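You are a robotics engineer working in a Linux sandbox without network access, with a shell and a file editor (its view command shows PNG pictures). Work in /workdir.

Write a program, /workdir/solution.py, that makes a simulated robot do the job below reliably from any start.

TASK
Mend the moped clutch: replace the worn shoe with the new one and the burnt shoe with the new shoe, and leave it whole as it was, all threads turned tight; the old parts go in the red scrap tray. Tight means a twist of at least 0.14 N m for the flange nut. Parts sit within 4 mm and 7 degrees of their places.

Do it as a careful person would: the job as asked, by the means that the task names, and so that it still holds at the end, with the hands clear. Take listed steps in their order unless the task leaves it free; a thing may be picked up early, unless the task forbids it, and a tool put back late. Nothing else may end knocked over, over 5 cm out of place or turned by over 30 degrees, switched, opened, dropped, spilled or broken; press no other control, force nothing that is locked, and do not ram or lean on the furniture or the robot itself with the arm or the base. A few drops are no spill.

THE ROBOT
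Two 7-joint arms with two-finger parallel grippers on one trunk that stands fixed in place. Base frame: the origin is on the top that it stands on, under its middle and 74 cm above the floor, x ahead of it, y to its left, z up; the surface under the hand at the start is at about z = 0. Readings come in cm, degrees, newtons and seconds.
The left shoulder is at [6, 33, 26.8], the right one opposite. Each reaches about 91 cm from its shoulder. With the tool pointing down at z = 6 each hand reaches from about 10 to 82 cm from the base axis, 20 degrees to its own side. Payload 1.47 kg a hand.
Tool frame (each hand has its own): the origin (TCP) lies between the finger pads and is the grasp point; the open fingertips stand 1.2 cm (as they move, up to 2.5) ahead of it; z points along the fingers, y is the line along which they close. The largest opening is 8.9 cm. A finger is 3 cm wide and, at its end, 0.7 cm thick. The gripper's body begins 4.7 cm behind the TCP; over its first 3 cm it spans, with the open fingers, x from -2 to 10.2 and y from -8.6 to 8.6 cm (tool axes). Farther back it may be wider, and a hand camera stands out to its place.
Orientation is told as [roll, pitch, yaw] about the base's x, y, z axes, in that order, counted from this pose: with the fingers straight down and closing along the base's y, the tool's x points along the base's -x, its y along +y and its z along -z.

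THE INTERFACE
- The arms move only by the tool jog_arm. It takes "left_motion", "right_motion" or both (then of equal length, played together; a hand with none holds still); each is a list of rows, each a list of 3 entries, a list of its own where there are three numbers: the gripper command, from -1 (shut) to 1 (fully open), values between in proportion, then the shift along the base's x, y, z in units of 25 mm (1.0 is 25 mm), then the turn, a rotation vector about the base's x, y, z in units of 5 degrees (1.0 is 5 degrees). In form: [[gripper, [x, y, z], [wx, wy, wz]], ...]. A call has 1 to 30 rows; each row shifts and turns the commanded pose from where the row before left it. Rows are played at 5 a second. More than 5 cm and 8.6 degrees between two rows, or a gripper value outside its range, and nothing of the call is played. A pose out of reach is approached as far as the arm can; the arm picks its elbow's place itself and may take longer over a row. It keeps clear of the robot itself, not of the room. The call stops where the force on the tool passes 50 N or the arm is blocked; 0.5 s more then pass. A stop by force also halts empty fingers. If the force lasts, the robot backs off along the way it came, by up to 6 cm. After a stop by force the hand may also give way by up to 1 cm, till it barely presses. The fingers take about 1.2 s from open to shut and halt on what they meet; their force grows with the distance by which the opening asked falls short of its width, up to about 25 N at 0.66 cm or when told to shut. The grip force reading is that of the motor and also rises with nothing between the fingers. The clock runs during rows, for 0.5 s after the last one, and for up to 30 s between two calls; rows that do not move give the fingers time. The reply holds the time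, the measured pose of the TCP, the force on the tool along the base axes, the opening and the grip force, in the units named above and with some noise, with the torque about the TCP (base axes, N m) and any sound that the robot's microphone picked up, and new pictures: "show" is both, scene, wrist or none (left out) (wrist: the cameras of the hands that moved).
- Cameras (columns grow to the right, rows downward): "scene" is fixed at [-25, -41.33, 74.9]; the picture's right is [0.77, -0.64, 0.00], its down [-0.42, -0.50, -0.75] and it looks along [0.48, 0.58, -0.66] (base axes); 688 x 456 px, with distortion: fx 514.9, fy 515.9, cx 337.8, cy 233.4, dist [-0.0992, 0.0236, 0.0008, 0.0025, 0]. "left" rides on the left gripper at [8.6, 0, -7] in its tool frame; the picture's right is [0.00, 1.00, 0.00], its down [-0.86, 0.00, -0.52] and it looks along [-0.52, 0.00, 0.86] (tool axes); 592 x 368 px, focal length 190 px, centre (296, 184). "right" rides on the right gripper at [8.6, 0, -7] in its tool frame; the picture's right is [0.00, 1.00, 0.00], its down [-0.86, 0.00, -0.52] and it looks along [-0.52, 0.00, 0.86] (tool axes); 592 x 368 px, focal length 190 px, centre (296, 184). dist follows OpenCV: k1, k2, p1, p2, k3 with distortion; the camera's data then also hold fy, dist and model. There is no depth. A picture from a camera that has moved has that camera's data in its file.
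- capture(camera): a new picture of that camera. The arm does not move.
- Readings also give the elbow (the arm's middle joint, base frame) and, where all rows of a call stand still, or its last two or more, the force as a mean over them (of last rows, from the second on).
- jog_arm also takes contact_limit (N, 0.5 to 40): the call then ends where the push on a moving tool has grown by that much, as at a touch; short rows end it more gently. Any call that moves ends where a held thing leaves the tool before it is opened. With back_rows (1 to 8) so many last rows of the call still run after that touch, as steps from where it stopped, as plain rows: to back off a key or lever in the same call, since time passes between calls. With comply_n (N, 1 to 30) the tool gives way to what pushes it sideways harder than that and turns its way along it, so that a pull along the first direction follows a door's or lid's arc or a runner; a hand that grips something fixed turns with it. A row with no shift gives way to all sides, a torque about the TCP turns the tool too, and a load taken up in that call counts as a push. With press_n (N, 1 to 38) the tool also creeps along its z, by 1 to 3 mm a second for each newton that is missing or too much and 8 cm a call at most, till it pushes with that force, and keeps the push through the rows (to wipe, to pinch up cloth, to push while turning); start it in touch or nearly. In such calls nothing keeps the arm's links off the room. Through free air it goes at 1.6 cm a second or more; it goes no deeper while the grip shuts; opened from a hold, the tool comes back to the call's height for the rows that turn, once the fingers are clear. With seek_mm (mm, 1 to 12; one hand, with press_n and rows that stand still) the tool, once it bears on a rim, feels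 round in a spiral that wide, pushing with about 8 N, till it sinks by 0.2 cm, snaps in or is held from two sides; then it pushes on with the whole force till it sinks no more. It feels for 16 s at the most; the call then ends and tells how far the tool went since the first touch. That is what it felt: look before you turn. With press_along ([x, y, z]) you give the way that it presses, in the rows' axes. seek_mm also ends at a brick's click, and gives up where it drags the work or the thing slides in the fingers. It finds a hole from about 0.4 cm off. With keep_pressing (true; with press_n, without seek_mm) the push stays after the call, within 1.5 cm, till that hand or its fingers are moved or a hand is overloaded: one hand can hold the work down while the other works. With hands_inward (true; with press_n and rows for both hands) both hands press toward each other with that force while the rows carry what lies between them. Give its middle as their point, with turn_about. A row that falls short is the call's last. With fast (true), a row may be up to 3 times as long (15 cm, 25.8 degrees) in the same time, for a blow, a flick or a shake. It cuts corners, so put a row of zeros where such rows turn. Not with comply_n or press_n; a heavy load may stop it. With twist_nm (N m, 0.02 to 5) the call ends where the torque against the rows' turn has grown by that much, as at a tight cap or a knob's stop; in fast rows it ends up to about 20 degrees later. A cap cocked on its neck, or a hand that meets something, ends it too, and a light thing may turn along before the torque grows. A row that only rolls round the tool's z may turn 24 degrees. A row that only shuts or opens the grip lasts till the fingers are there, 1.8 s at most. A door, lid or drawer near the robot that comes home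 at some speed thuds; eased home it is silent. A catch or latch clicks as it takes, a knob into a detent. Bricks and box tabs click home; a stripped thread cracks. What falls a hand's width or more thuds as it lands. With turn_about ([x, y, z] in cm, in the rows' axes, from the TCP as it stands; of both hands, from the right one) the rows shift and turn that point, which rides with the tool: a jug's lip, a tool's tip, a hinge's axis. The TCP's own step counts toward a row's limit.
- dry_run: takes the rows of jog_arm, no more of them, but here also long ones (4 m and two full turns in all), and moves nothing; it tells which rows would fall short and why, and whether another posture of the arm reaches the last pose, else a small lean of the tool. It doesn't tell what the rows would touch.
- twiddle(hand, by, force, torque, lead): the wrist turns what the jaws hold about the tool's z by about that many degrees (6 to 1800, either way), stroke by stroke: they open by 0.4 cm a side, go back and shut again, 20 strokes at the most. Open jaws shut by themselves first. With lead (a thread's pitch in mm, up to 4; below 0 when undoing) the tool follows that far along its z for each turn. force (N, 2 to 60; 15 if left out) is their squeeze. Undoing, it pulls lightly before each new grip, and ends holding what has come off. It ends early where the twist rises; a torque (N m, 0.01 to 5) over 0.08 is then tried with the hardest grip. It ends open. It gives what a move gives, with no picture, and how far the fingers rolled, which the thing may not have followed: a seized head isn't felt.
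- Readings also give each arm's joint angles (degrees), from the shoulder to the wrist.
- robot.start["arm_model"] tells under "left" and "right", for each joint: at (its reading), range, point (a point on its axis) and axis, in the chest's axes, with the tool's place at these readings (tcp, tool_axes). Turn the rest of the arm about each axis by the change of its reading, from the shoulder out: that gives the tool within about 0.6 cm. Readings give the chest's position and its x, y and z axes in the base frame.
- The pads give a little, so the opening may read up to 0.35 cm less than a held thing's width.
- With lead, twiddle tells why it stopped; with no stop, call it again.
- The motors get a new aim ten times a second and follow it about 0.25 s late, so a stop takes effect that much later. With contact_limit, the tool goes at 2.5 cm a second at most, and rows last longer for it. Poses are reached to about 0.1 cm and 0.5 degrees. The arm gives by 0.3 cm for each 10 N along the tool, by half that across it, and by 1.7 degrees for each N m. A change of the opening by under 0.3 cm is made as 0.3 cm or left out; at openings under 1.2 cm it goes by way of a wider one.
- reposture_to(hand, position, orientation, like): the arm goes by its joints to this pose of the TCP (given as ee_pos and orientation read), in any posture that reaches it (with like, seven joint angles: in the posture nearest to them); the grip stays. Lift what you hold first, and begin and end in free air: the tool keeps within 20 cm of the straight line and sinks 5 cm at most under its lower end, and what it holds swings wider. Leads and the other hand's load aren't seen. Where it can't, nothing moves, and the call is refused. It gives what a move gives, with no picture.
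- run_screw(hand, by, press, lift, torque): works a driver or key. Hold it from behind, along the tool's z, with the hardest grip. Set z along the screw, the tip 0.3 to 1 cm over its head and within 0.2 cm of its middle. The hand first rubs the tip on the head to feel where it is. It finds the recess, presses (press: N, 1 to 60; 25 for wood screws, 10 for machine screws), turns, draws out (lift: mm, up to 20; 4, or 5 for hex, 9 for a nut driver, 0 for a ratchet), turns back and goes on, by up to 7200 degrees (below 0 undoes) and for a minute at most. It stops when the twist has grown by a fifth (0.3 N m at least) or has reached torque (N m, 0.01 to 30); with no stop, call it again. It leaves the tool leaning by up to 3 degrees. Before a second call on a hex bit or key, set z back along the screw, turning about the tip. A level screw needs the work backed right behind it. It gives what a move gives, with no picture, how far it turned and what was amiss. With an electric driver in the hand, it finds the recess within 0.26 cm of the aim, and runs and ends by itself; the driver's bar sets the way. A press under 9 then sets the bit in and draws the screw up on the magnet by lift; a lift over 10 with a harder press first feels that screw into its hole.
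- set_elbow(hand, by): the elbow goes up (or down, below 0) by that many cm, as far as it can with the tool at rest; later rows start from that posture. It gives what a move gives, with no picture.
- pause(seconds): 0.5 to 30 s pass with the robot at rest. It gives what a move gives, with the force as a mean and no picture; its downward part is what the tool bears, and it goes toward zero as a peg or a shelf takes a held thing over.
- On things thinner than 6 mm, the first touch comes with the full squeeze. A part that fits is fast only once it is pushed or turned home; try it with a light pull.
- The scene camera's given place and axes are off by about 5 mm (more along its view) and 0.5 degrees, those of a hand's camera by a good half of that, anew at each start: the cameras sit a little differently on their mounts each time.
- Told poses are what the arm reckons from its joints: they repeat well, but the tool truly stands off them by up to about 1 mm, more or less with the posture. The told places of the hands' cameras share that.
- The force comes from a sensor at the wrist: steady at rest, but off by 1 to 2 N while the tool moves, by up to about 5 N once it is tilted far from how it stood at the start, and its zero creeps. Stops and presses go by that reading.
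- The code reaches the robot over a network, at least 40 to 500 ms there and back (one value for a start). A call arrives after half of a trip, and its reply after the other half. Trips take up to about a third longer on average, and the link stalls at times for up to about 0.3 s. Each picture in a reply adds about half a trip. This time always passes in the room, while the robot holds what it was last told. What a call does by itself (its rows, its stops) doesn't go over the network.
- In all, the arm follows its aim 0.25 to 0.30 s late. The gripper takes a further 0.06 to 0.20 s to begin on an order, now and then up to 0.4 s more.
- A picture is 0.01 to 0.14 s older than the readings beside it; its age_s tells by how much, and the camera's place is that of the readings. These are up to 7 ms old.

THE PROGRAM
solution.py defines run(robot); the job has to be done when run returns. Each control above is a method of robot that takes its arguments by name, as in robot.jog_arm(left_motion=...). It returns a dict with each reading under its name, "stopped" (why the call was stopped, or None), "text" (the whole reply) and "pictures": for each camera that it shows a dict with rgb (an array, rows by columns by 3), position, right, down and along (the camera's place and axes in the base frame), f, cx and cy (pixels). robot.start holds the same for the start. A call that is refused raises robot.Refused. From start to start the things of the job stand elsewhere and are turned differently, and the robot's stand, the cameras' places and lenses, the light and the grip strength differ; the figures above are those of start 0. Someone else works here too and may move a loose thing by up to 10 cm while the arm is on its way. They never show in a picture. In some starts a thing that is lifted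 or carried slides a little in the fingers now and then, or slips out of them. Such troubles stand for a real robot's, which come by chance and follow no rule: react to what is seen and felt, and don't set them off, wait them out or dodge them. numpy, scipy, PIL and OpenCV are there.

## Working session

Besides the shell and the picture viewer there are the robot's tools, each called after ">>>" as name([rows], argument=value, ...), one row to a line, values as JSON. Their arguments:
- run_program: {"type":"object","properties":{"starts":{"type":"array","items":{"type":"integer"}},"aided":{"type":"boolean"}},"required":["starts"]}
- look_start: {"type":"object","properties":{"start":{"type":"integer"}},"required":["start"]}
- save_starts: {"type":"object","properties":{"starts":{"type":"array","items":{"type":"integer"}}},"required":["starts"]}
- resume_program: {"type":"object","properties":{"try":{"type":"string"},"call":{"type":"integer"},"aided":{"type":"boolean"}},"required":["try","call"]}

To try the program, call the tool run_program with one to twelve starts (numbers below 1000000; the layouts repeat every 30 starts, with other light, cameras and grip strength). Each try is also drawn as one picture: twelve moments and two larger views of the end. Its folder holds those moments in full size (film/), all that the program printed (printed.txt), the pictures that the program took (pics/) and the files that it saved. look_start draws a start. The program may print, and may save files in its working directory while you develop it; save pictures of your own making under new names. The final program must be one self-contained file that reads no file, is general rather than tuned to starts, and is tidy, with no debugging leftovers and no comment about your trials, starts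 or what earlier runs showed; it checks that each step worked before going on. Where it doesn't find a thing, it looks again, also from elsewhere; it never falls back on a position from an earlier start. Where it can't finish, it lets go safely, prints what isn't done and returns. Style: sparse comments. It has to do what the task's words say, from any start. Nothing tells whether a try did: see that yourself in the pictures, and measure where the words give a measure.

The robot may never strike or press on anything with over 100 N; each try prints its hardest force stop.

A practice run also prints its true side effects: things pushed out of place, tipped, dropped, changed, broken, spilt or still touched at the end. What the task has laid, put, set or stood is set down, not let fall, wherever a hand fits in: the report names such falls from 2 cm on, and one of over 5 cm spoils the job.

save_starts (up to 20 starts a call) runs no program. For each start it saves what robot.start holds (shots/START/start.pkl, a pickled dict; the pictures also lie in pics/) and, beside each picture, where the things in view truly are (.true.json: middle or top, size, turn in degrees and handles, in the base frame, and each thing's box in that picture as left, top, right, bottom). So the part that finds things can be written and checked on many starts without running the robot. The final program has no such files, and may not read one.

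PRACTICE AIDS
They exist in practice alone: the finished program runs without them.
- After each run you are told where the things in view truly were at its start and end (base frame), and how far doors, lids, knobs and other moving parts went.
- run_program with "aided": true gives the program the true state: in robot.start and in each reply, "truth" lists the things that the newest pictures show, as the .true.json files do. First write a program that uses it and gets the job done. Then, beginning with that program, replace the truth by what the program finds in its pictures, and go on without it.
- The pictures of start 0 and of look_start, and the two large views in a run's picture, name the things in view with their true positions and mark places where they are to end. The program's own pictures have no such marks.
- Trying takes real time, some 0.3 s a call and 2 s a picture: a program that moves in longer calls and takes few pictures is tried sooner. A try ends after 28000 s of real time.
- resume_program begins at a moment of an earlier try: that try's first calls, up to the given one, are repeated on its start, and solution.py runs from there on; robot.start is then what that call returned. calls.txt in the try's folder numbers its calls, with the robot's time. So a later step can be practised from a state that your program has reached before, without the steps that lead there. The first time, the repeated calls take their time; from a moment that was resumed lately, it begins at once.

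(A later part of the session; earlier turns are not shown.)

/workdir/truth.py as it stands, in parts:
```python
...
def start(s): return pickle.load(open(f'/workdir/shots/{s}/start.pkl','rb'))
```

```bash
cd /workdir; cat > devlib.py <<'E'
import numpy as np, cv2, pickle, time
from scipy.spatial.transform import Rotation as Rot

R0 = np.diag([-1.0, 1.0, -1.0])
def rot(yaw=0, pitch=0, roll=0):
    return Rot.from_euler('xyz', [roll, pitch, yaw], degrees=True).as_matrix() @ R0
def rv(v): return Rot.from_rotvec(np.radians(v)).as_matrix()

class Dev:
    def __init__(s, robot):
        s.r = robot; s.last = robot.start; s.g = {'left': 1.0, 'right': 1.0}; s.n = 0
        for h in s.g: s.g[h] = s.gcmd(s.last[h+'_width'])
    @staticmethod
    def gcmd(w): return float(np.clip(w / 8.9 * 2 - 1, -1, 1))
    def pos(s, h): return np.array(s.last[h + '_ee_pos'], float)
    def R(s, h):
        r, p, y = s.last[h + '_orientation']; return rot(y, p, r)
    def rep(s, h, tag=''):
        d = s.last
        print(tag, 't', d['t'], 'p', d[h+'_ee_pos'], 'o', d[h+'_orientation'], 'F', d[h+'_wrist_force'], 'M', d[h+'_moment'], 'w', d[h+'_width'], 'gf', d[h+'_gripper_force'], 'stop', d['stopped'])
    def jog(s, h, rows, **kw):
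        s.last = s.r.jog_arm(**{h + '_motion': rows}, **kw); return s.last
    def move(s, h, p=None, R=None, w=None, step=4.0, astep=8.0, hold=0, tag='', **kw):
        p0, Ra = s.pos(h), s.R(h)
        p = p0 if p is None else np.array(p, float); R = Ra if R is None else R
        if w is not None: s.g[h] = s.gcmd(w)
        d = p - p0; a = np.degrees(Rot.from_matrix(R @ Ra.T).as_rotvec())
        n = int(max(1, np.ceil(np.linalg.norm(d) / step), np.ceil(np.linalg.norm(a) / astep)))
        rows = [[s.g[h], list(d / n / 2.5), list(a / n / 5)]] * n + [[s.g[h], [0,0,0], [0,0,0]]] * hold
        for i in range(0, len(rows), 30):
            s.jog(h, rows[i:i+30], **kw)
            if s.last['stopped']: break
        s.rep(h, 'move ' + tag)
        return s.last
    def rel(s, h, d, **kw): return s.move(h, s.pos(h) + np.array(d, float), **kw)
    def grip(s, h, w, n=2):
        s.g[h] = s.gcmd(w); s.jog(h, [[s.g[h], [0,0,0], [0,0,0]]] * n); s.rep(h, 'grip %.2f' % w)
    def cap(s, cam, name=None):
        d = s.r.capture(camera=cam); pic = d['pictures'][cam]
        name = name or 'c%02d' % s.n; s.n += 1
        pickle.dump((pic, {k: v for k, v in d.items() if k != 'pictures'}), open(name + '.pkl', 'wb'))
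        return pic
    def truth(s, names=('shoe', 'bell', 'nut', 'spring')):
        for t in s.last.get('truth', []):
            if any(n in t['name'] for n in names) and 'long' not in t['name']: print('   T', {k: v for k, v in t.items() if k != 'box'})
E
cat > mk.sh <<'E'
#!/bin/bash
cat /workdir/devlib.py "$@" > /workdir/solution.py
E
chmod +x mk.sh
cat > e1.py <<'E'

def run(robot):
    D = Dev(robot)
    print(robot.start.get('truth'))
    h = 'left'
    D.move('right', [30, -30, 30])
    # leaflet at 56, 11
    for k,(y, z, x) in enumerate([(26.5, 17, 47.5), (16, 17, 47.5), (6, 17, 47.5), (-4, 17, 47.5), (-2, 7, 44), (12, 7, 44), (26, 7, 44)]):
        D.move(h, [x-3, y, z], rot(0, -30)); D.cap(h, 'leaf%d' % k)
    D.move(h, [40, 20, 25], rot(0))
    D.move(h, [29.5, 3, 16], rot(0)); D.cap(h, 'top0')
    print(D.last['text'])
    D.move(h, [29.5, 3, 12], rot(0)); D.cap(h, 'top1')
    D.move(h, [35, 3, 13], rot(0, 31)); D.cap(h, 'top2')
    D.move(h, [29.5, 3, 13], rot(-60)); D.cap(h, 'top3')
    D.cap('scene','sc')
E
./mk.sh e1.py
```

```text
(no output)
```

>>> run_program(starts=[1], aided=true)

```text
start 1: the program ran to its end; ended at 32 s after 25 calls; force stops 2, the hardest at 75 N; side effects: none; picture: runs/004_start1/film.png
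truly, at the start (base frame, cm): new shoe middle [38.5, 12.4, 1.4], turned 123.0 degrees; new shoe middle [11.7, 16.3, 1.4], turned 147.0 degrees; blue shoe spring middle [29.7, 5.7, 5.9], turned 175.0 degrees; blue shoe spring middle [29.3, 0.3, 5.9], turned 175.0 degrees; clutch bell middle [29.5, 3.0, 6.1], turned -90.0 degrees; flange nut middle [29.5, 3.0, 9.3], turned -90.0 degrees; worn shoe middle [31.4, 2.8, 4.9], turned -90.0 degrees; burnt shoe middle [27.6, 3.2, 4.9], turned 90.0 degrees; red scrap tray top [30.5, -16.5, 0.4], turned -90.0 degrees; clutch leaflet middle [56.0, 11.1, 13.3], turned -92.0 degrees; red plug cap middle [41.4, 43.8, 3.4], turned -90.0 degrees; long head nut middle [36.0, 40.6, 2.1], turned -90.0 degrees; thick washer middle [30.8, 40.6, 2.1], turned -90.0 degrees; long head nut middle [36.0, 45.0, 2.1], turned -90.0 degrees; red scrap tray middle [30.5, -16.5, 1.3], turned -90.0 degrees; thick washer middle [30.8, 45.0, 2.1], turned -90.0 degrees
truly, at the end (base frame, cm): new shoe middle [38.5, 12.4, 1.4], turned 123.0 degrees; new shoe middle [11.7, 16.3, 1.4], turned 147.0 degrees; blue shoe spring middle [29.7, 5.7, 5.9], turned 175.0 degrees; blue shoe spring middle [29.3, 0.3, 5.9], turned 175.0 degrees; clutch bell middle [29.5, 3.0, 6.1], turned -92.0 degrees; flange nut middle [29.5, 3.0, 9.3], turned -91.0 degrees; worn shoe middle [31.4, 2.8, 4.9], turned -90.0 degrees; burnt shoe middle [27.6, 3.2, 4.9], turned 90.0 degrees; red scrap tray top [30.5, -16.5, 0.4], turned -90.0 degrees; red scrap tray middle [30.5, -16.5, 1.3], turned -90.0 degrees; clutch leaflet middle [56.0, 11.1, 13.3], turned -92.0 degrees
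.1, -29.9, 0.0] F [-0.8, -0.4, -0.8] M [0.06, -0.16, 0.03] w 8.88 gf 0.0 stop None
move  t 6.6 p [44.56, 16.11, 16.94] o [-0.1, -30.0, 0.0] F [-0.9, -0.1, -0.8] M [0.02, -0.18, 0.01] w 8.88 gf 0.1 stop None
move  t 8.4 p [44.44, 5.94, 17.0] o [0.0, -30.0, 0.0] F [-0.7, -0.2, -1.0] M [0.02, -0.17, 0.01] w 8.88 gf 0.1 stop None
move  t 10.3 p [44.52, -3.89, 17.07] o [0.0, -30.0, 0.0] F [-0.6, -0.2, -0.6] M [0.03, -0.14, 0.02] w 8.88 gf 0.0 stop None
move  t 13.1 p [41.12, -2.13, 7.04] o [0.2, -29.9, -0.1] F [-0.7, -0.2, -0.9] M [0.03, -0.16, 0.02] w 8.88 gf 0.0 stop None
move  t 14.9 p [41.24, 1.46, 7.7] o [-2.7, -33.0, 7.2] F [-0.3, -3.2, -2.6] M [0.01, -0.28, 0.43] w 8.88 gf 0.0 stop stopped in row 4 (left hand): the force on the tool passed its limit at 68 N (the readings are from after the stop); the commanded pose is now the measured one
move  t 16.7 p [41.21, 1.86, 8.17] o [-5.1, -35.0, 11.7] F [-0.3, -0.2, 0.2] M [0.04, -0.08, 0.0] w 8.88 gf 0.2 stop stopped in row 3 (left hand): the force on the tool passed its limit at 75 N (the readings are from after the stop); the commanded pose is now the measured one
move  t 19.4 p [39.9, 19.86, 24.94] o [-1.9, 0.2, -2.5] F [0.0, 0.1, -0.1] M [0.0, 0.0, 0.01] w 8.88 gf 0.1 stop None
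move  t 21.6 p [29.51, 3.02, 15.99] o [0.3, 0.5, 0.3] F [-0.3, 0.0, -0.1] M [0.0, -0.04, 0.0] w 8.88 gf 0.1 stop None
t: 21.6
left_ee_pos: [29.51, 3.02, 15.99]
left_orientation: [0.3, 0.5, 0.3]
left_wrist_force: [-0.3, 0.0, -0.1]
left_moment: [0.0, -0.04, 0.0]
left_width: 8.88
left_gripper_force: 0.1
left_joint angles: [78.6, -12.6, -26.3, 140.8, -6.8, 51.3, -122.5]
left_elbow: [7.89, 35.19, 56.38]
right_ee_pos: [30.0, -30.01, 29.96]
right_orientation: [0.0, 0.0, -0.1]
right_wrist_force: [-0.2, -0.1, 0.1]
right_moment: [0.01, -0.04, 0.0]
right_width: 8.88
right_gripper_force: 0.1
right_joint angles: [44.0, -53.9, -23.2, 142.7, -18.6, 88.9, -149.8]
right_elbow: [-7.59, -49.01, 48.01]
left joints allow a turn about the tool's z of: [90.0, -300.0]
chest position: [-0.01, 0.0, 26.81]
chest axes: [[1.0, 0.0, 0.0], [0.0, 1.0, 0.0], [0.0, 0.0, 1.0]]
stops so far: 2, the hardest at 75 N
move  t 23.2 p [29.53, 2.99, 12.05] o [-0.1, 0.2, 0.4] F [-0.1, -0.1, 0.3] M [0.02, -0.03, 0.0] w 8.88 gf 0.1 stop None
move  t 25.2 p [35.0, 2.96, 13.02] o [-0.2, 30.6, -0.3] F [0.8, 0.6, 0.6] M [-0.08, 0.06, 0.05] w 8.88 gf 0.1 stop None
move  t 31.0 p [29.43, 3.1, 12.89] o [0.1, 0.0, -59.8] F [-0.1, -0.1, 0.0] M [0.01, -0.02, 0.0] w 8.88 gf 0.1 stop None
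```

```bash
cd /workdir; ls runs/004_start1 runs/004_start1/pics; head -c 1500 runs/004_start1/printed.txt; cat runs/004_start1/calls.txt
cat > mont.py <<'E'
import sys,pickle,cv2,numpy as np
def load(f):
    if f.endswith('.pkl'): return pickle.load(open(f,'rb'))[0]['rgb'][...,::-1]
    return cv2.imread(f)
def mont(files,out,sc=1.0,cols=2,flip=False,crop=None):
    ims=[load(f) for f in files]
    if crop: ims=[i[crop[1]:crop[3],crop[0]:crop[2]] for i in ims]
    if flip: ims=[i[::-1,::-1] for i in ims]
    ims=[cv2.resize(np.ascontiguousarray(i),None,fx=sc,fy=sc,interpolation=cv2.INTER_CUBIC) for i in ims]
    H=max(i.shape[0] for i in ims);W=max(i.shape[1] for i in ims)
    rows=(len(ims)+cols-1)//cols
    m=np.zeros((rows*H,cols*W,3),np.uint8)
    for k,i in enumerate(ims):
        m[k//cols*H:k//cols*H+i.shape[0],k%cols*W:k%cols*W+i.shape[1]]=i
        cv2.putText(m,files[k].split('/')[-1].rsplit('.',1)[0],(k%cols*W+4,k//cols*H+14),0,0.5,(0,255,255),1)
    cv2.imwrite(out,m)
if __name__=='__main__':
    import argparse
    a=argparse.ArgumentParser();a.add_argument('f',nargs='+');a.add_argument('-o',default='/workdir/v/m.png');a.add_argument('-s',type=float,default=1);a.add_argument('-c',type=int,default=2);a.add_argument('--flip',action='store_true');a.add_argument('--crop',type=int,nargs=4)
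    a=a.parse_args();mont(a.f,a.o,a.s,a.c,a.flip,a.crop)
E
python3 mont.py runs/004_start1/leaf{0,1,2,4}.pkl --flip -s 1.7
```

```text
runs/004_start1:
calls.txt
film
film.png
leaf0.pkl
leaf1.pkl
leaf2.pkl
leaf3.pkl
leaf4.pkl
leaf5.pkl
leaf6.pkl
pics
printed.txt
sc.pkl
solution.py
top0.pkl
top1.pkl
top2.pkl
top3.pkl

runs/004_start1/pics:
000_left.json
000_left.png
000_right.json
000_right.png
000_scene.json
000_scene.png
003_left.json
003_left.png
006_left.json
006_left.png
008_left.json
008_left.png
010_left.json
010_left.png
013_left.json
013_left.png
015_left.json
015_left.png
017_left.json
017_left.png
021_left.json
021_left.png
023_left.json
023_left.png
026_left.json
026_left.png
029_left.json
029_left.png
030_scene.json
030_scene.png
[{'name': 'new shoe', 'centre': [38.5, 12.4, 1.4], 'size': [9.4, 6.2, 2.8], 'yaw': 123.0, 'tilt': 0, 'foot_top_z': [0.0, 2.8]}, {'name': 'new shoe', 'centre': [11.7, 16.3, 1.4], 'size': [9.4, 6.2, 2.8], 'yaw': 147.0, 'tilt': 0, 'foot_top_z': [0.0, 2.8]}, {'name': 'blue shoe spring', 'centre': [29.7, 5.7, 5.9], 'size': [6.1, 1.1, 1.0], 'yaw': 175.0, 'tilt': 0, 'foot_top_z': [5.4, 6.4]}, {'name': 'blue shoe spring', 'centre': [29.3, 0.3, 5.9], 'size': [6.1, 1.1, 1.0], 'yaw': 175.0, 'tilt': 0, 'foot_top_z': [5.4, 6.4]}, {'name': 'clutch bell', 'centre': [29.5, 3.0, 6.1], 'size': [11.3, 11.2, 5.0], 'yaw': -90.0, 'tilt': 0, 'foot_top_z': [3.6, 8.6]}, {'name': 'flange nut', 'centre': [29.5, 3.0, 9.3], 'size': [2.2, 2.1, 1.3], 'yaw': -90.0, 'tilt': 0, 'foot_top_z': [8.6, 9.9]}, {'name': 'worn shoe', 'centre': [31.4, 2.8, 4.9], 'size': [9.4, 6.2, 2.8], 'yaw': -90.0, 'tilt': 0, 'foot_top_z': [3.5, 6.3]}, {'name': 'burnt shoe', 'centre': [27.6, 3.2, 4.9], 'size': [9.4, 6.2, 2.8], 'yaw': 90.0, 'tilt': 0, 'foot_top_z': [3.5, 6.3]}, {'name': 'red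 scrap tray', 'top': [30.5, -16.5, 0.4], 'size': [14.0, 18.0], 'yaw': -90.0}, {'name': 'clutch leaflet', 'centre': [56.0, 11.1, 13.3], 'size': [42.0, 19.3, 26.5], 'yaw': -92.0, 'tilt': 0, 'foot_top_z': [0.0, 26.5]}, {'name': 'red plug cap', 'centre': [41.4, 43.8, 3.4], 'size': [2.0, 2.0, 5.0], 'yaw': -90.0, 'tilt': 0, 'foot_top_z': [0.9, 5.9]}, {'name': 'long head nut', 'centre': [36.0, 40.6, 2.1], 'size': [1.3, 1.5, 2.4], 'yaw': -90.0, 'tilt': 0,1 2.1 s jog_arm
2 3.9 s jog_arm
3 4.2 s capture
4 6.6 s jog_arm
5 6.9 s capture
6 8.4 s jog_arm
7 8.7 s capture
8 10.3 s jog_arm
9 10.6 s capture
10 13.1 s jog_arm
11 13.4 s capture
12 14.9 s jog_arm
13 15.3 s capture
14 16.7 s jog_arm
15 17.0 s capture
16 19.4 s jog_arm
17 21.6 s jog_arm
18 21.9 s capture
19 23.2 s jog_arm
20 23.5 s capture
21 25.2 s jog_arm
22 25.5 s capture
23 31.0 s jog_arm
24 31.3 s capture
25 31.8 s capture
```

View /workdir/v/m.png

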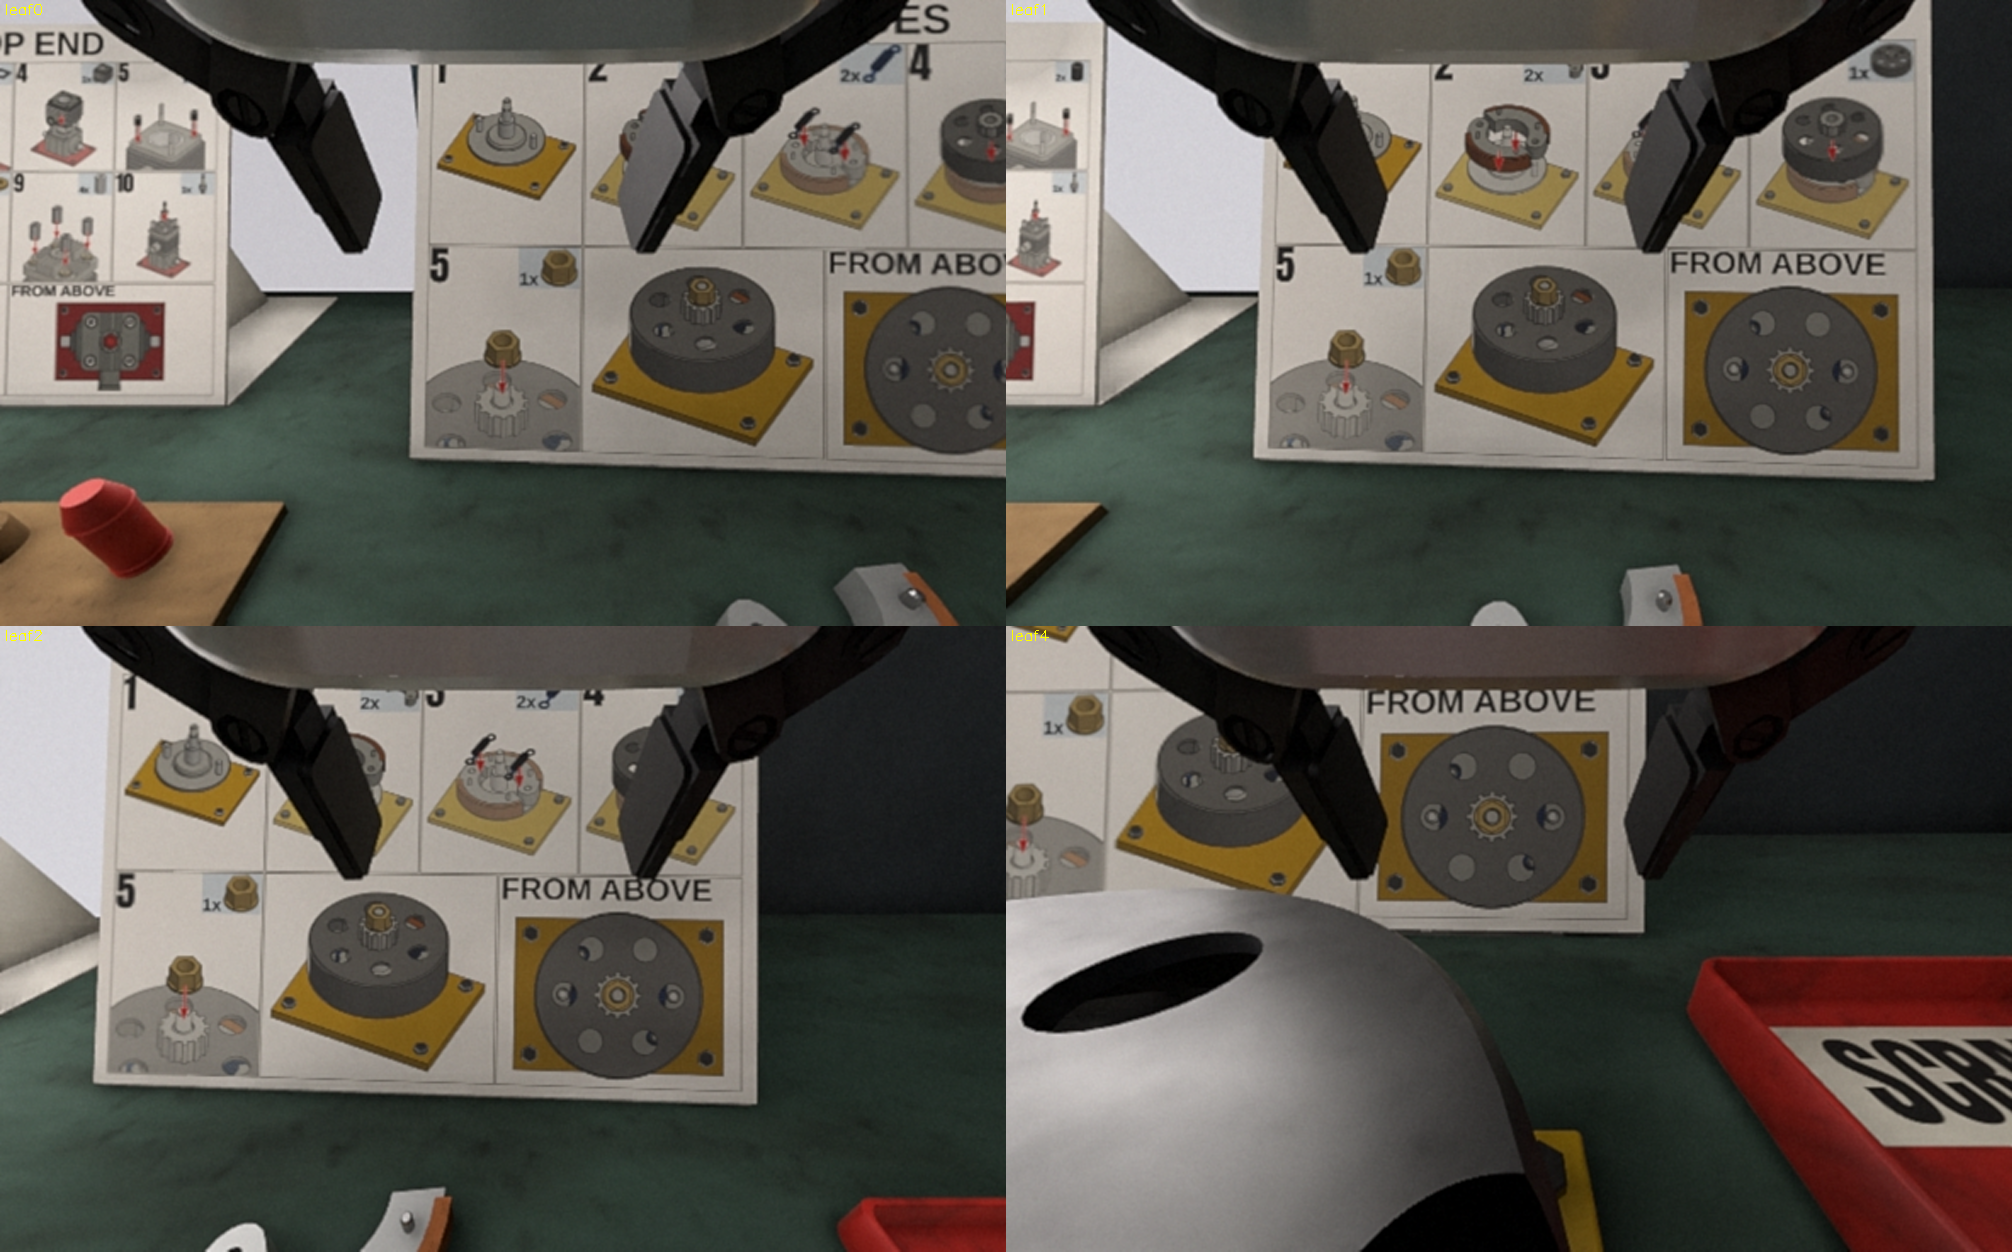

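```bash
cd /workdir; python3 mont.py runs/004_start1/top{0,1,2,3}.pkl -s 1.5
```

```text
(no output)
```

View /workdir/v/m.png

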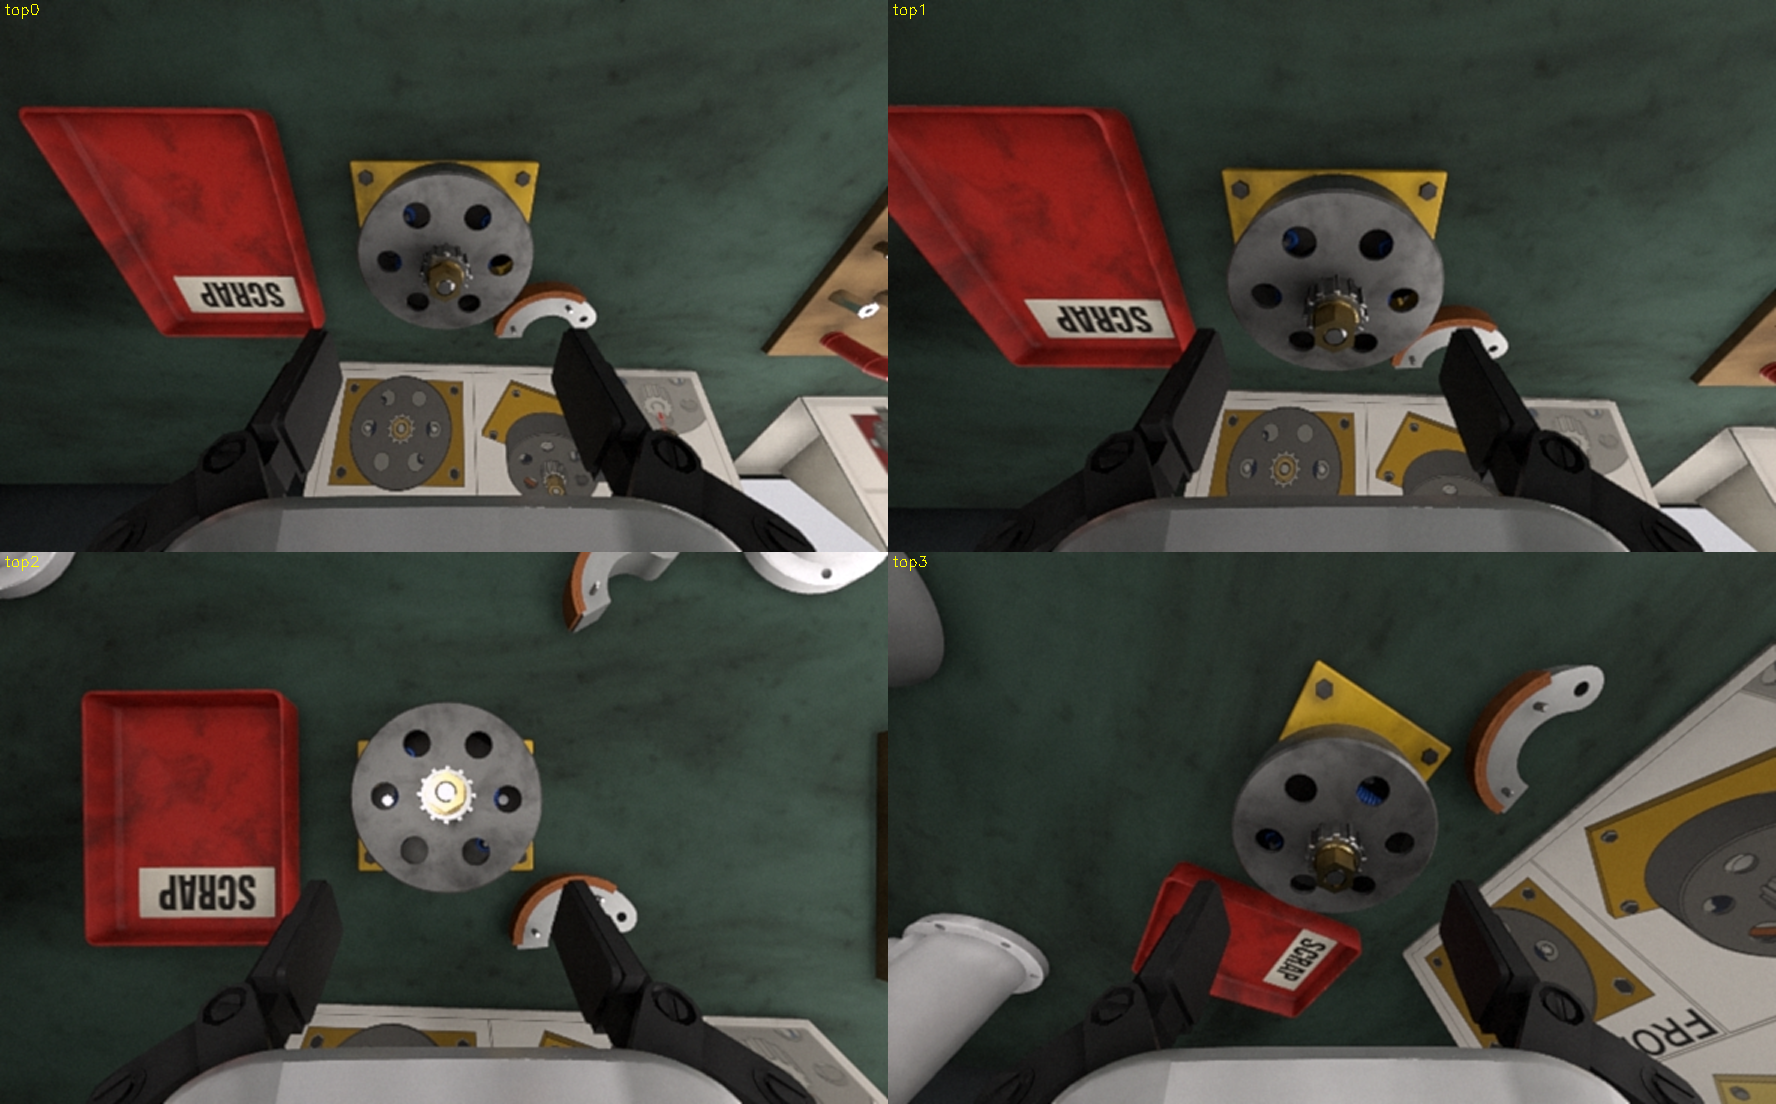

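```bash
cd /workdir; cat > e2.py <<'E'

def run(robot):
    D = Dev(robot)
    h = 'left'
    D.move('right', [30, -30, 30])
    D.move(h, [24, 22, 15], rot(0))
    for w in [8.9, 6, 4, 3, 2, 1, 0]:
        D.move(h, [24, 22, 3.5], rot(0), w=w, hold=5)
        D.move(h, [24, 22, 0.5], step=0.1, contact_limit=3)
        D.last = robot.pause(seconds=0.5); D.rep(h, 'w=%s' % w)
    D.move(h, [24, 22, 16], w=3.5)
    D.move(h, [29.5, 3, 16], rot(0))
    D.move(h, [29.5, 3, 11.4], rot(0)); D.cap(h, 'nut0')
    D.grip(h, 0, 4); D.cap(h, 'nut1')
    D.last = robot.twiddle(hand=h, by=-1800, force=30, lead=-1.25); print(D.last['text']); D.cap(h, 'nut2')
    D.truth()
E
./mk.sh e2.py
```

```text
(no output)
```

>>> run_program(starts=[1], aided=true)

```text
start 1: the program ran to its end; ended at 130 s after 31 calls; force stops 0; side effects: none; picture: runs/005_start1/film.png
truly, at the start (base frame, cm): new shoe middle [38.5, 12.4, 1.4], turned 123.0 degrees; new shoe middle [11.7, 16.3, 1.4], turned 147.0 degrees; blue shoe spring middle [29.7, 5.7, 5.9], turned 175.0 degrees; blue shoe spring middle [29.3, 0.3, 5.9], turned 175.0 degrees; clutch bell middle [29.5, 3.0, 6.1], turned -90.0 degrees; flange nut middle [29.5, 3.0, 9.3], turned -90.0 degrees; worn shoe middle [31.4, 2.8, 4.9], turned -90.0 degrees; burnt shoe middle [27.6, 3.2, 4.9], turned 90.0 degrees; red scrap tray top [30.5, -16.5, 0.4], turned -90.0 degrees; clutch leaflet middle [56.0, 11.1, 13.3], turned -92.0 degrees; red plug cap middle [41.4, 43.8, 3.4], turned -90.0 degrees; long head nut middle [36.0, 40.6, 2.1], turned -90.0 degrees; thick washer middle [30.8, 40.6, 2.1], turned -90.0 degrees; long head nut middle [36.0, 45.0, 2.1], turned -90.0 degrees; red scrap tray middle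 [30.5, -16.5, 1.3], turned -90.0 degrees; thick washer middle [30.8, 45.0, 2.1], turned -90.0 degrees
truly, at the end (base frame, cm): new shoe middle [38.5, 12.4, 1.4], turned 123.0 degrees; new shoe middle [11.7, 16.3, 1.4], turned 147.0 degrees; blue shoe spring middle [29.7, 5.7, 5.9], turned 175.0 degrees; blue shoe spring middle [29.3, 0.3, 5.9], turned 175.0 degrees; clutch bell middle [29.5, 3.0, 6.1], turned -90.0 degrees; flange nut middle [29.5, 3.0, 9.6], turned -171.0 degrees; worn shoe middle [31.4, 2.8, 4.9], turned -90.0 degrees; burnt shoe middle [27.6, 3.2, 4.9], turned 90.0 degrees; red scrap tray top [30.5, -16.5, 0.4], turned -90.0 degrees; red scrap tray middle [30.5, -16.5, 1.3], turned -90.0 degrees; clutch leaflet middle [56.0, 11.1, 13.3], turned -92.0 degrees; thick washer middle [30.8, 40.6, 2.1], turned -90.0 degrees; hollow dowel middle [25.6, 40.6, 1.6], turned -90.0 degrees; long head nut middle [36.0, 40.6, 2.1], turned -90.0 degrees; thick washer middle [30.8, 45.0, 2.1], turned -90.0 degrees; red plug cap middle [41.4, 43.8, 3.4], turned -90.0 degrees
lies on the row's line, as far along as the tool got
w=0 t 53.7 p [24.0, 22.07, 2.44] o [0.0, 0.0, 0.0] F [0.1, -0.4, 0.2] M [0.06, 0.0, 0.0] w 0.0 gf 22.8 stop None
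move  t 55.3 p [23.99, 21.93, 15.99] o [0.0, -0.2, 0.0] F [0.0, -0.4, -0.2] M [0.05, -0.01, -0.01] w 3.47 gf 0.1 stop None
move  t 57.3 p [29.5, 3.01, 15.97] o [-0.2, 0.2, 0.0] F [0.0, -0.3, -0.2] M [0.05, 0.0, 0.0] w 3.47 gf 0.1 stop None
move  t 58.5 p [29.52, 2.99, 11.38] o [0.0, 0.3, 0.0] F [0.2, -0.5, 0.2] M [0.06, 0.02, 0.01] w 3.47 gf 0.0 stop None
grip 0.00 t 61.1 p [29.5, 2.98, 11.4] o [-0.1, 0.3, 0.0] F [-0.6, -1.4, 0.6] M [0.14, 0.0, -0.03] w 1.68 gf 28.0 stop None
t: 129.0
left_ee_pos: [29.51, 3.04, 11.73]
left_orientation: [0.1, -0.9, -80.4]
left_wrist_force: [0.0, -0.6, -0.2]
left_mean force: [-0.06, -0.53, -0.1]
left_moment: [0.09, 0.0, -0.01]
left_width: 2.63
left_gripper_force: 0.1
left_joint angles: [25.9, -8.2, 26.0, 145.3, 5.9, 41.5, 146.9]
left_elbow: [5.42, 30.7, 56.5]
right_ee_pos: [30.01, -29.99, 29.98]
right_orientation: [0.0, 0.0, 0.0]
right_wrist_force: [-0.1, 0.0, -0.1]
right_mean force: [-0.2, -0.04, -0.17]
right_moment: [0.0, -0.02, 0.0]
right_width: 8.88
right_gripper_force: 0.0
right_joint angles: [44.0, -53.9, -23.2, 142.7, -18.6, 88.9, -149.8]
right_elbow: [-7.51, -49.01, 48.01]
chest position: [-0.01, 0.0, 26.81]
chest axes: [[1.0, 0.0, 0.0], [0.0, 1.0, 0.0], [0.0, 0.0, 1.0]]
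fingers rolled: -1000.0
strokes: 6
   T {'name': 'new shoe', 'centre': [38.5, 12.4, 1.4], 'size': [9.4, 6.2, 2.8], 'yaw': 123.0, 'tilt': 0, 'foot_top_z': [0.0, 2.8]}
   T {'name': 'new shoe', 'centre': [11.7, 16.3, 1.4], 'size': [9.4, 6.2, 2.8], 'yaw': 147.0, 'tilt': 0, 'foot_top_z': [0.0, 2.8]}
   T {'name': 'blue shoe spring', 'centre': [29.7, 5.7, 5.9], 'size': [6.1, 1.1, 1.0], 'yaw': 175.0, 'tilt': 0, 'foot_top_z': [5.4, 6.4]}
   T {'name': 'blue shoe spring', 'centre': [29.3, 0.3, 5.9], 'size': [6.1, 1.1, 1.0], 'yaw': 175.0, 'tilt': 0, 'foot_top_z': [5.4, 6.4]}
   T {'name': 'clutch bell', 'centre': [29.5, 3.0, 6.1], 'size': [11.3, 11.2, 5.0], 'yaw': -90.0, 'tilt': 0, 'foot_top_z': [3.6, 8.6]}
   T {'name': 'flange nut', 'centre': [29.5, 3.0, 9.6], 'size': [2.2, 2.1, 1.3], 'yaw': -171.0, 'tilt': 0, 'foot_top_z': [8.9, 10.2]}
   T {'name': 'worn shoe', 'centre': [31.4, 2.8, 4.9], 'size': [9.4, 6.2, 2.8], 'yaw': -90.0, 'tilt': 0, 'foot_top_z': [3.5, 6.3]}
   T {'name': 'burnt shoe', 'centre': [27.6, 3.2, 4.9], 'size': [9.4, 6.2, 2.8], 'yaw': 90.0, 'tilt': 0, 'foot_top_z': [3.5, 6.3]}
```

```bash
cd /workdir; grep -E '^w=' runs/005_start1/printed.txt; grep -m2 touch runs/005_start1/printed.txt; cat runs/005_start1/calls.txt | tail -8; python3 mont.py runs/005_start1/nut{0,1,2}.pkl -s 3 --crop 196 130 396 330 -c 3
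```

```text
w=8.9 t 13.9 p [24.0, 22.01, 1.25] o [0.0, 0.0, 0.0] F [0.1, -0.1, 0.5] M [0.0, -0.02, 0.0] w 8.88 gf 0.1 stop None
w=6 t 21.0 p [24.05, 21.99, 2.11] o [0.0, 0.0, 0.0] F [0.0, -0.2, 0.4] M [0.03, -0.01, 0.0] w 5.99 gf 0.0 stop None
w=4 t 27.7 p [23.9, 22.0, 2.45] o [0.0, 0.0, 0.0] F [-0.2, -0.4, 0.4] M [0.06, -0.01, 0.0] w 4.0 gf 0.1 stop None
w=3 t 34.1 p [24.05, 22.05, 2.5] o [0.0, 0.0, 0.0] F [-0.1, -0.4, -0.1] M [0.05, -0.02, 0.0] w 3.0 gf 0.1 stop None
w=2 t 40.5 p [23.99, 21.97, 2.52] o [0.0, 0.0, 0.0] F [0.1, -0.6, 0.1] M [0.08, 0.01, 0.0] w 1.99 gf 0.1 stop None
w=1 t 47.1 p [24.02, 21.95, 2.52] o [0.0, 0.0, 0.0] F [-0.1, -0.5, 0.4] M [0.07, -0.03, 0.0] w 1.01 gf 0.0 stop None
w=0 t 53.7 p [24.0, 22.07, 2.44] o [0.0, 0.0, 0.0] F [0.1, -0.4, 0.2] M [0.06, 0.0, 0.0] w 0.0 gf 22.8 stop None
24 55.3 s jog_arm
25 57.3 s jog_arm
26 58.5 s jog_arm
27 58.8 s capture
28 61.1 s jog_arm
29 61.4 s capture
30 129.0 s twiddle
31 129.2 s capture
```

View /workdir/v/m.png

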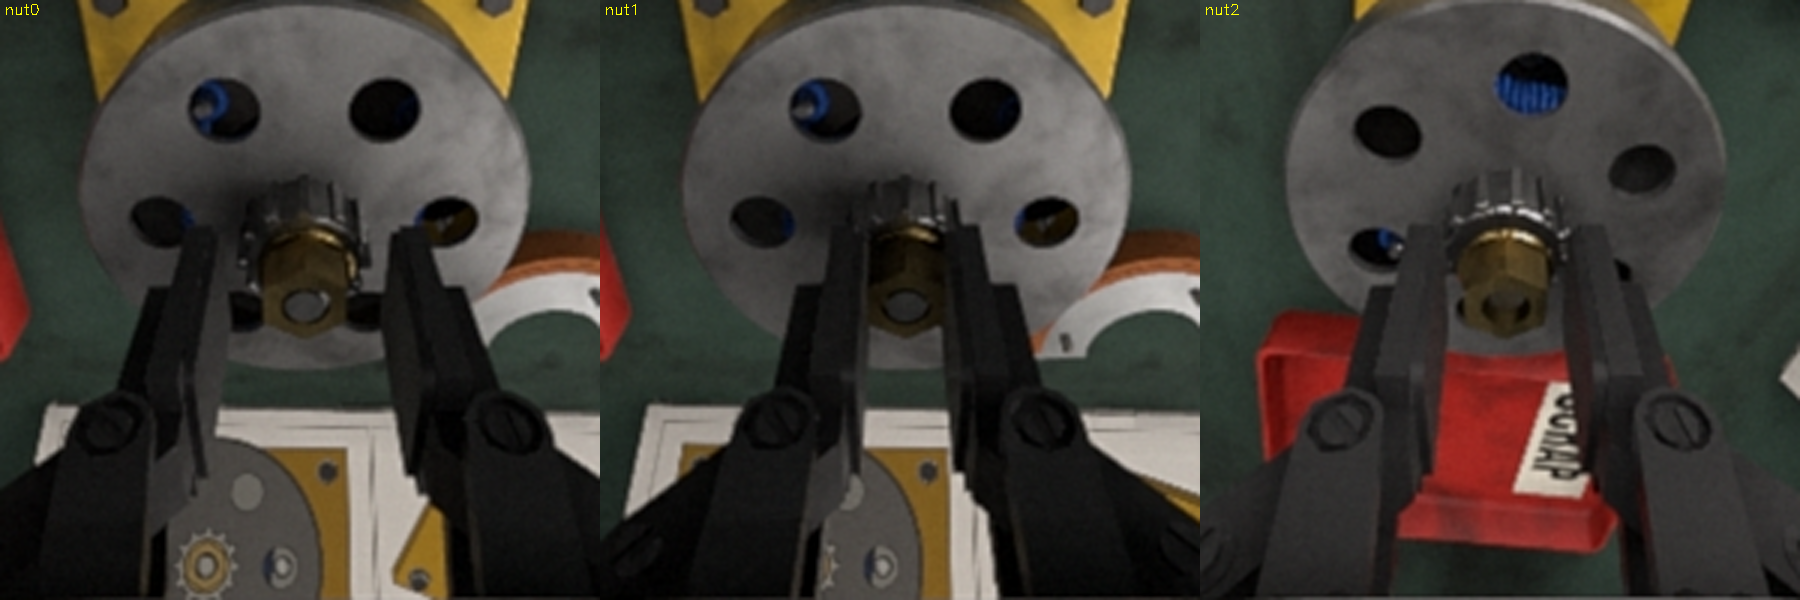

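```bash
cd /workdir; cat > e3.py <<'E'

def run(robot):
    D = Dev(robot)
    h = 'left'
    for k in range(4):
        D.last = robot.twiddle(hand=h, by=-1800, force=30, lead=-1.25); D.rep(h); print(D.last['text'].split('chest axes')[1]); D.cap(h, 'nut%d' % k)
        D.truth(['flange'])
        if D.last['left_gripper_force'] > 5: break
    D.g[h] = -1
    D.rel(h, [0, 0, 3]); D.cap(h, 'nutup')
    D.truth(['flange'])
E
./mk.sh e3.py
```

```text
(no output)
```

>>> resume_program(try="runs/005_start1", call=30, aided=true)

```text
start 1: the program ran to its end; ended at 237 s after 6 calls; force stops 0; side effects: clutch nut is still touched; picture: runs/006_start1/film.png
truly, at the start (base frame, cm): new shoe middle [38.5, 12.4, 1.4], turned 123.0 degrees; new shoe middle [11.7, 16.3, 1.4], turned 147.0 degrees; blue shoe spring middle [29.7, 5.7, 5.9], turned 175.0 degrees; blue shoe spring middle [29.3, 0.3, 5.9], turned 175.0 degrees; clutch bell middle [29.5, 3.0, 6.1], turned -90.0 degrees; flange nut middle [29.5, 3.0, 9.3], turned -90.0 degrees; worn shoe middle [31.4, 2.8, 4.9], turned -90.0 degrees; burnt shoe middle [27.6, 3.2, 4.9], turned 90.0 degrees; red scrap tray top [30.5, -16.5, 0.4], turned -90.0 degrees; clutch leaflet middle [56.0, 11.1, 13.3], turned -92.0 degrees; red plug cap middle [41.4, 43.8, 3.4], turned -90.0 degrees; long head nut middle [36.0, 40.6, 2.1], turned -90.0 degrees; thick washer middle [30.8, 40.6, 2.1], turned -90.0 degrees; long head nut middle [36.0, 45.0, 2.1], turned -90.0 degrees; red scrap tray middle [30.5, -16.5, 1.3], turned -90.0 degrees; thick washer middle [30.8, 45.0, 2.1], turned -90.0 degrees
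truly, at the end (base frame, cm): new shoe middle [38.5, 12.4, 1.4], turned 123.0 degrees; blue shoe spring middle [29.7, 5.7, 5.9], turned 175.0 degrees; blue shoe spring middle [29.3, 0.3, 5.9], turned 175.0 degrees; clutch bell middle [29.5, 3.0, 6.1], turned -90.0 degrees; flange nut middle [29.4, 3.0, 13.6], turned 19.0 degrees; worn shoe middle [31.4, 2.8, 4.9], turned -90.0 degrees; burnt shoe middle [27.6, 3.2, 4.9], turned 90.0 degrees; red scrap tray top [30.5, -16.5, 0.4], turned -90.0 degrees; red scrap tray middle [30.5, -16.5, 1.3], turned -90.0 degrees; clutch leaflet middle [56.0, 11.1, 13.3], turned -92.0 degrees; thick washer middle [30.8, 40.6, 2.1], turned -90.0 degrees; hollow dowel middle [25.6, 40.6, 1.6], turned -90.0 degrees; long head nut middle [36.0, 40.6, 2.1], turned -90.0 degrees; thick washer middle [30.8, 45.0, 2.1], turned -90.0 degrees; red plug cap middle [41.4, 43.8, 3.4], turned -90.0 degrees; hollow dowel middle [25.6, 45.0, 1.6], turned -90.0 degrees
 t 203.7 p [29.45, 3.05, 12.01] o [0.7, -1.2, -70.2] F [-0.1, -0.4, -0.7] M [0.05, -0.02, -0.01] w 2.63 gf 0.2 stop None
: [[1.0, 0.0, 0.0], [0.0, 1.0, 0.0], [0.0, 0.0, 1.0]]
fingers rolled: -910.0
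strokes: 6
   T {'name': 'flange nut', 'centre': [29.5, 3.0, 9.9], 'size': [2.2, 2.1, 1.3], 'yaw': 20.0, 'tilt': 0, 'foot_top_z': [9.3, 10.6]}
 t 235.3 p [29.43, 2.99, 12.6] o [0.6, -0.9, -70.6] F [-0.1, -0.7, -0.7] M [0.1, -0.03, 0.0] w 1.68 gf 28.4 stop it has come off its thread and is still held
: [[1.0, 0.0, 0.0], [0.0, 1.0, 0.0], [0.0, 0.0, 1.0]]
fingers rolled: -360.0
strokes: 3
stopped: it has come off its thread and is still held
   T {'name': 'flange nut', 'centre': [29.5, 3.0, 10.5], 'size': [2.2, 2.1, 1.3], 'yaw': 19.0, 'tilt': 2, 'foot_top_z': [9.8, 11.2]}
move  t 236.8 p [29.39, 3.0, 15.71] o [0.6, -0.9, -70.6] F [0.1, -0.8, -0.5] M [0.12, 0.0, -0.02] w 1.68 gf 28.3 stop None
   T {'name': 'flange nut', 'centre': [29.4, 3.0, 13.6], 'size': [2.2, 2.1, 1.3], 'yaw': 19.0, 'tilt': 2, 'foot_top_z': [12.9, 14.3]}
```

```bash
cd /workdir; cat > e4.py <<'E'

def run(robot):
    D = Dev(robot)
    h = 'left'
    D.g[h] = -1
    D.move(h, [24, 24, 15.7], rot(-60))
    D.move(h, [24, 24, 3.8])
    D.move(h, [24, 24, 2], step=0.15, contact_limit=3)
    D.grip(h, 4); D.cap(h, 'nutdown'); D.truth(['flange'])
    D.rel(h, [0, 0, 12])
    D.move(h, [29.5, 3, 15], rot(-60), w=5); D.cap(h, 'bell0')
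    D.move(h, [29.5, 3, 10.5]); D.cap(h, 'bell1')
    D.move(h, [29.5, 3, 8.5], step=0.15, contact_limit=3)
    D.rel(h, [0, 0, 0.3])
    D.grip(h, 0, 3); D.cap(h, 'bell2')
    D.rel(h, [0, 0, 1], step=0.3)
    D.rel(h, [0, 0, 7], step=1); D.cap(h, 'bell3'); D.truth(['bell'])
    p = D.pos(h)
    D.move(h, [34, 27, p[2]], step=2)
    D.rel(h, [0, 0, -10.5])
    D.rel(h, [0, 0, -3], step=0.15, contact_limit=4)
    D.grip(h, 5); D.truth(['bell'])
    D.rel(h, [0, 0, 10])
    D.move(h, [29.5, 3, 15], rot(0), w=8.9); D.cap(h, 'in0')
    D.move(h, [29.5, 3, 9], rot(0)); D.cap(h, 'in1')
    D.move(h, [35, 3, 11], rot(0, 31)); D.cap(h, 'in2')
    D.move(h, [37.5, 3, 5], rot(0, 31)); D.cap(h, 'in3')
    D.move(h, [35, 3, 12], rot(0, 0))
    D.move(h, [29.5, 3, 11], rot(-90, 0))
    D.move(h, [29.5, 3, 9], rot(-90, 0)); D.cap(h, 'in4')
    D.truth()
E
./mk.sh e4.py
```

```text
(no output)
```

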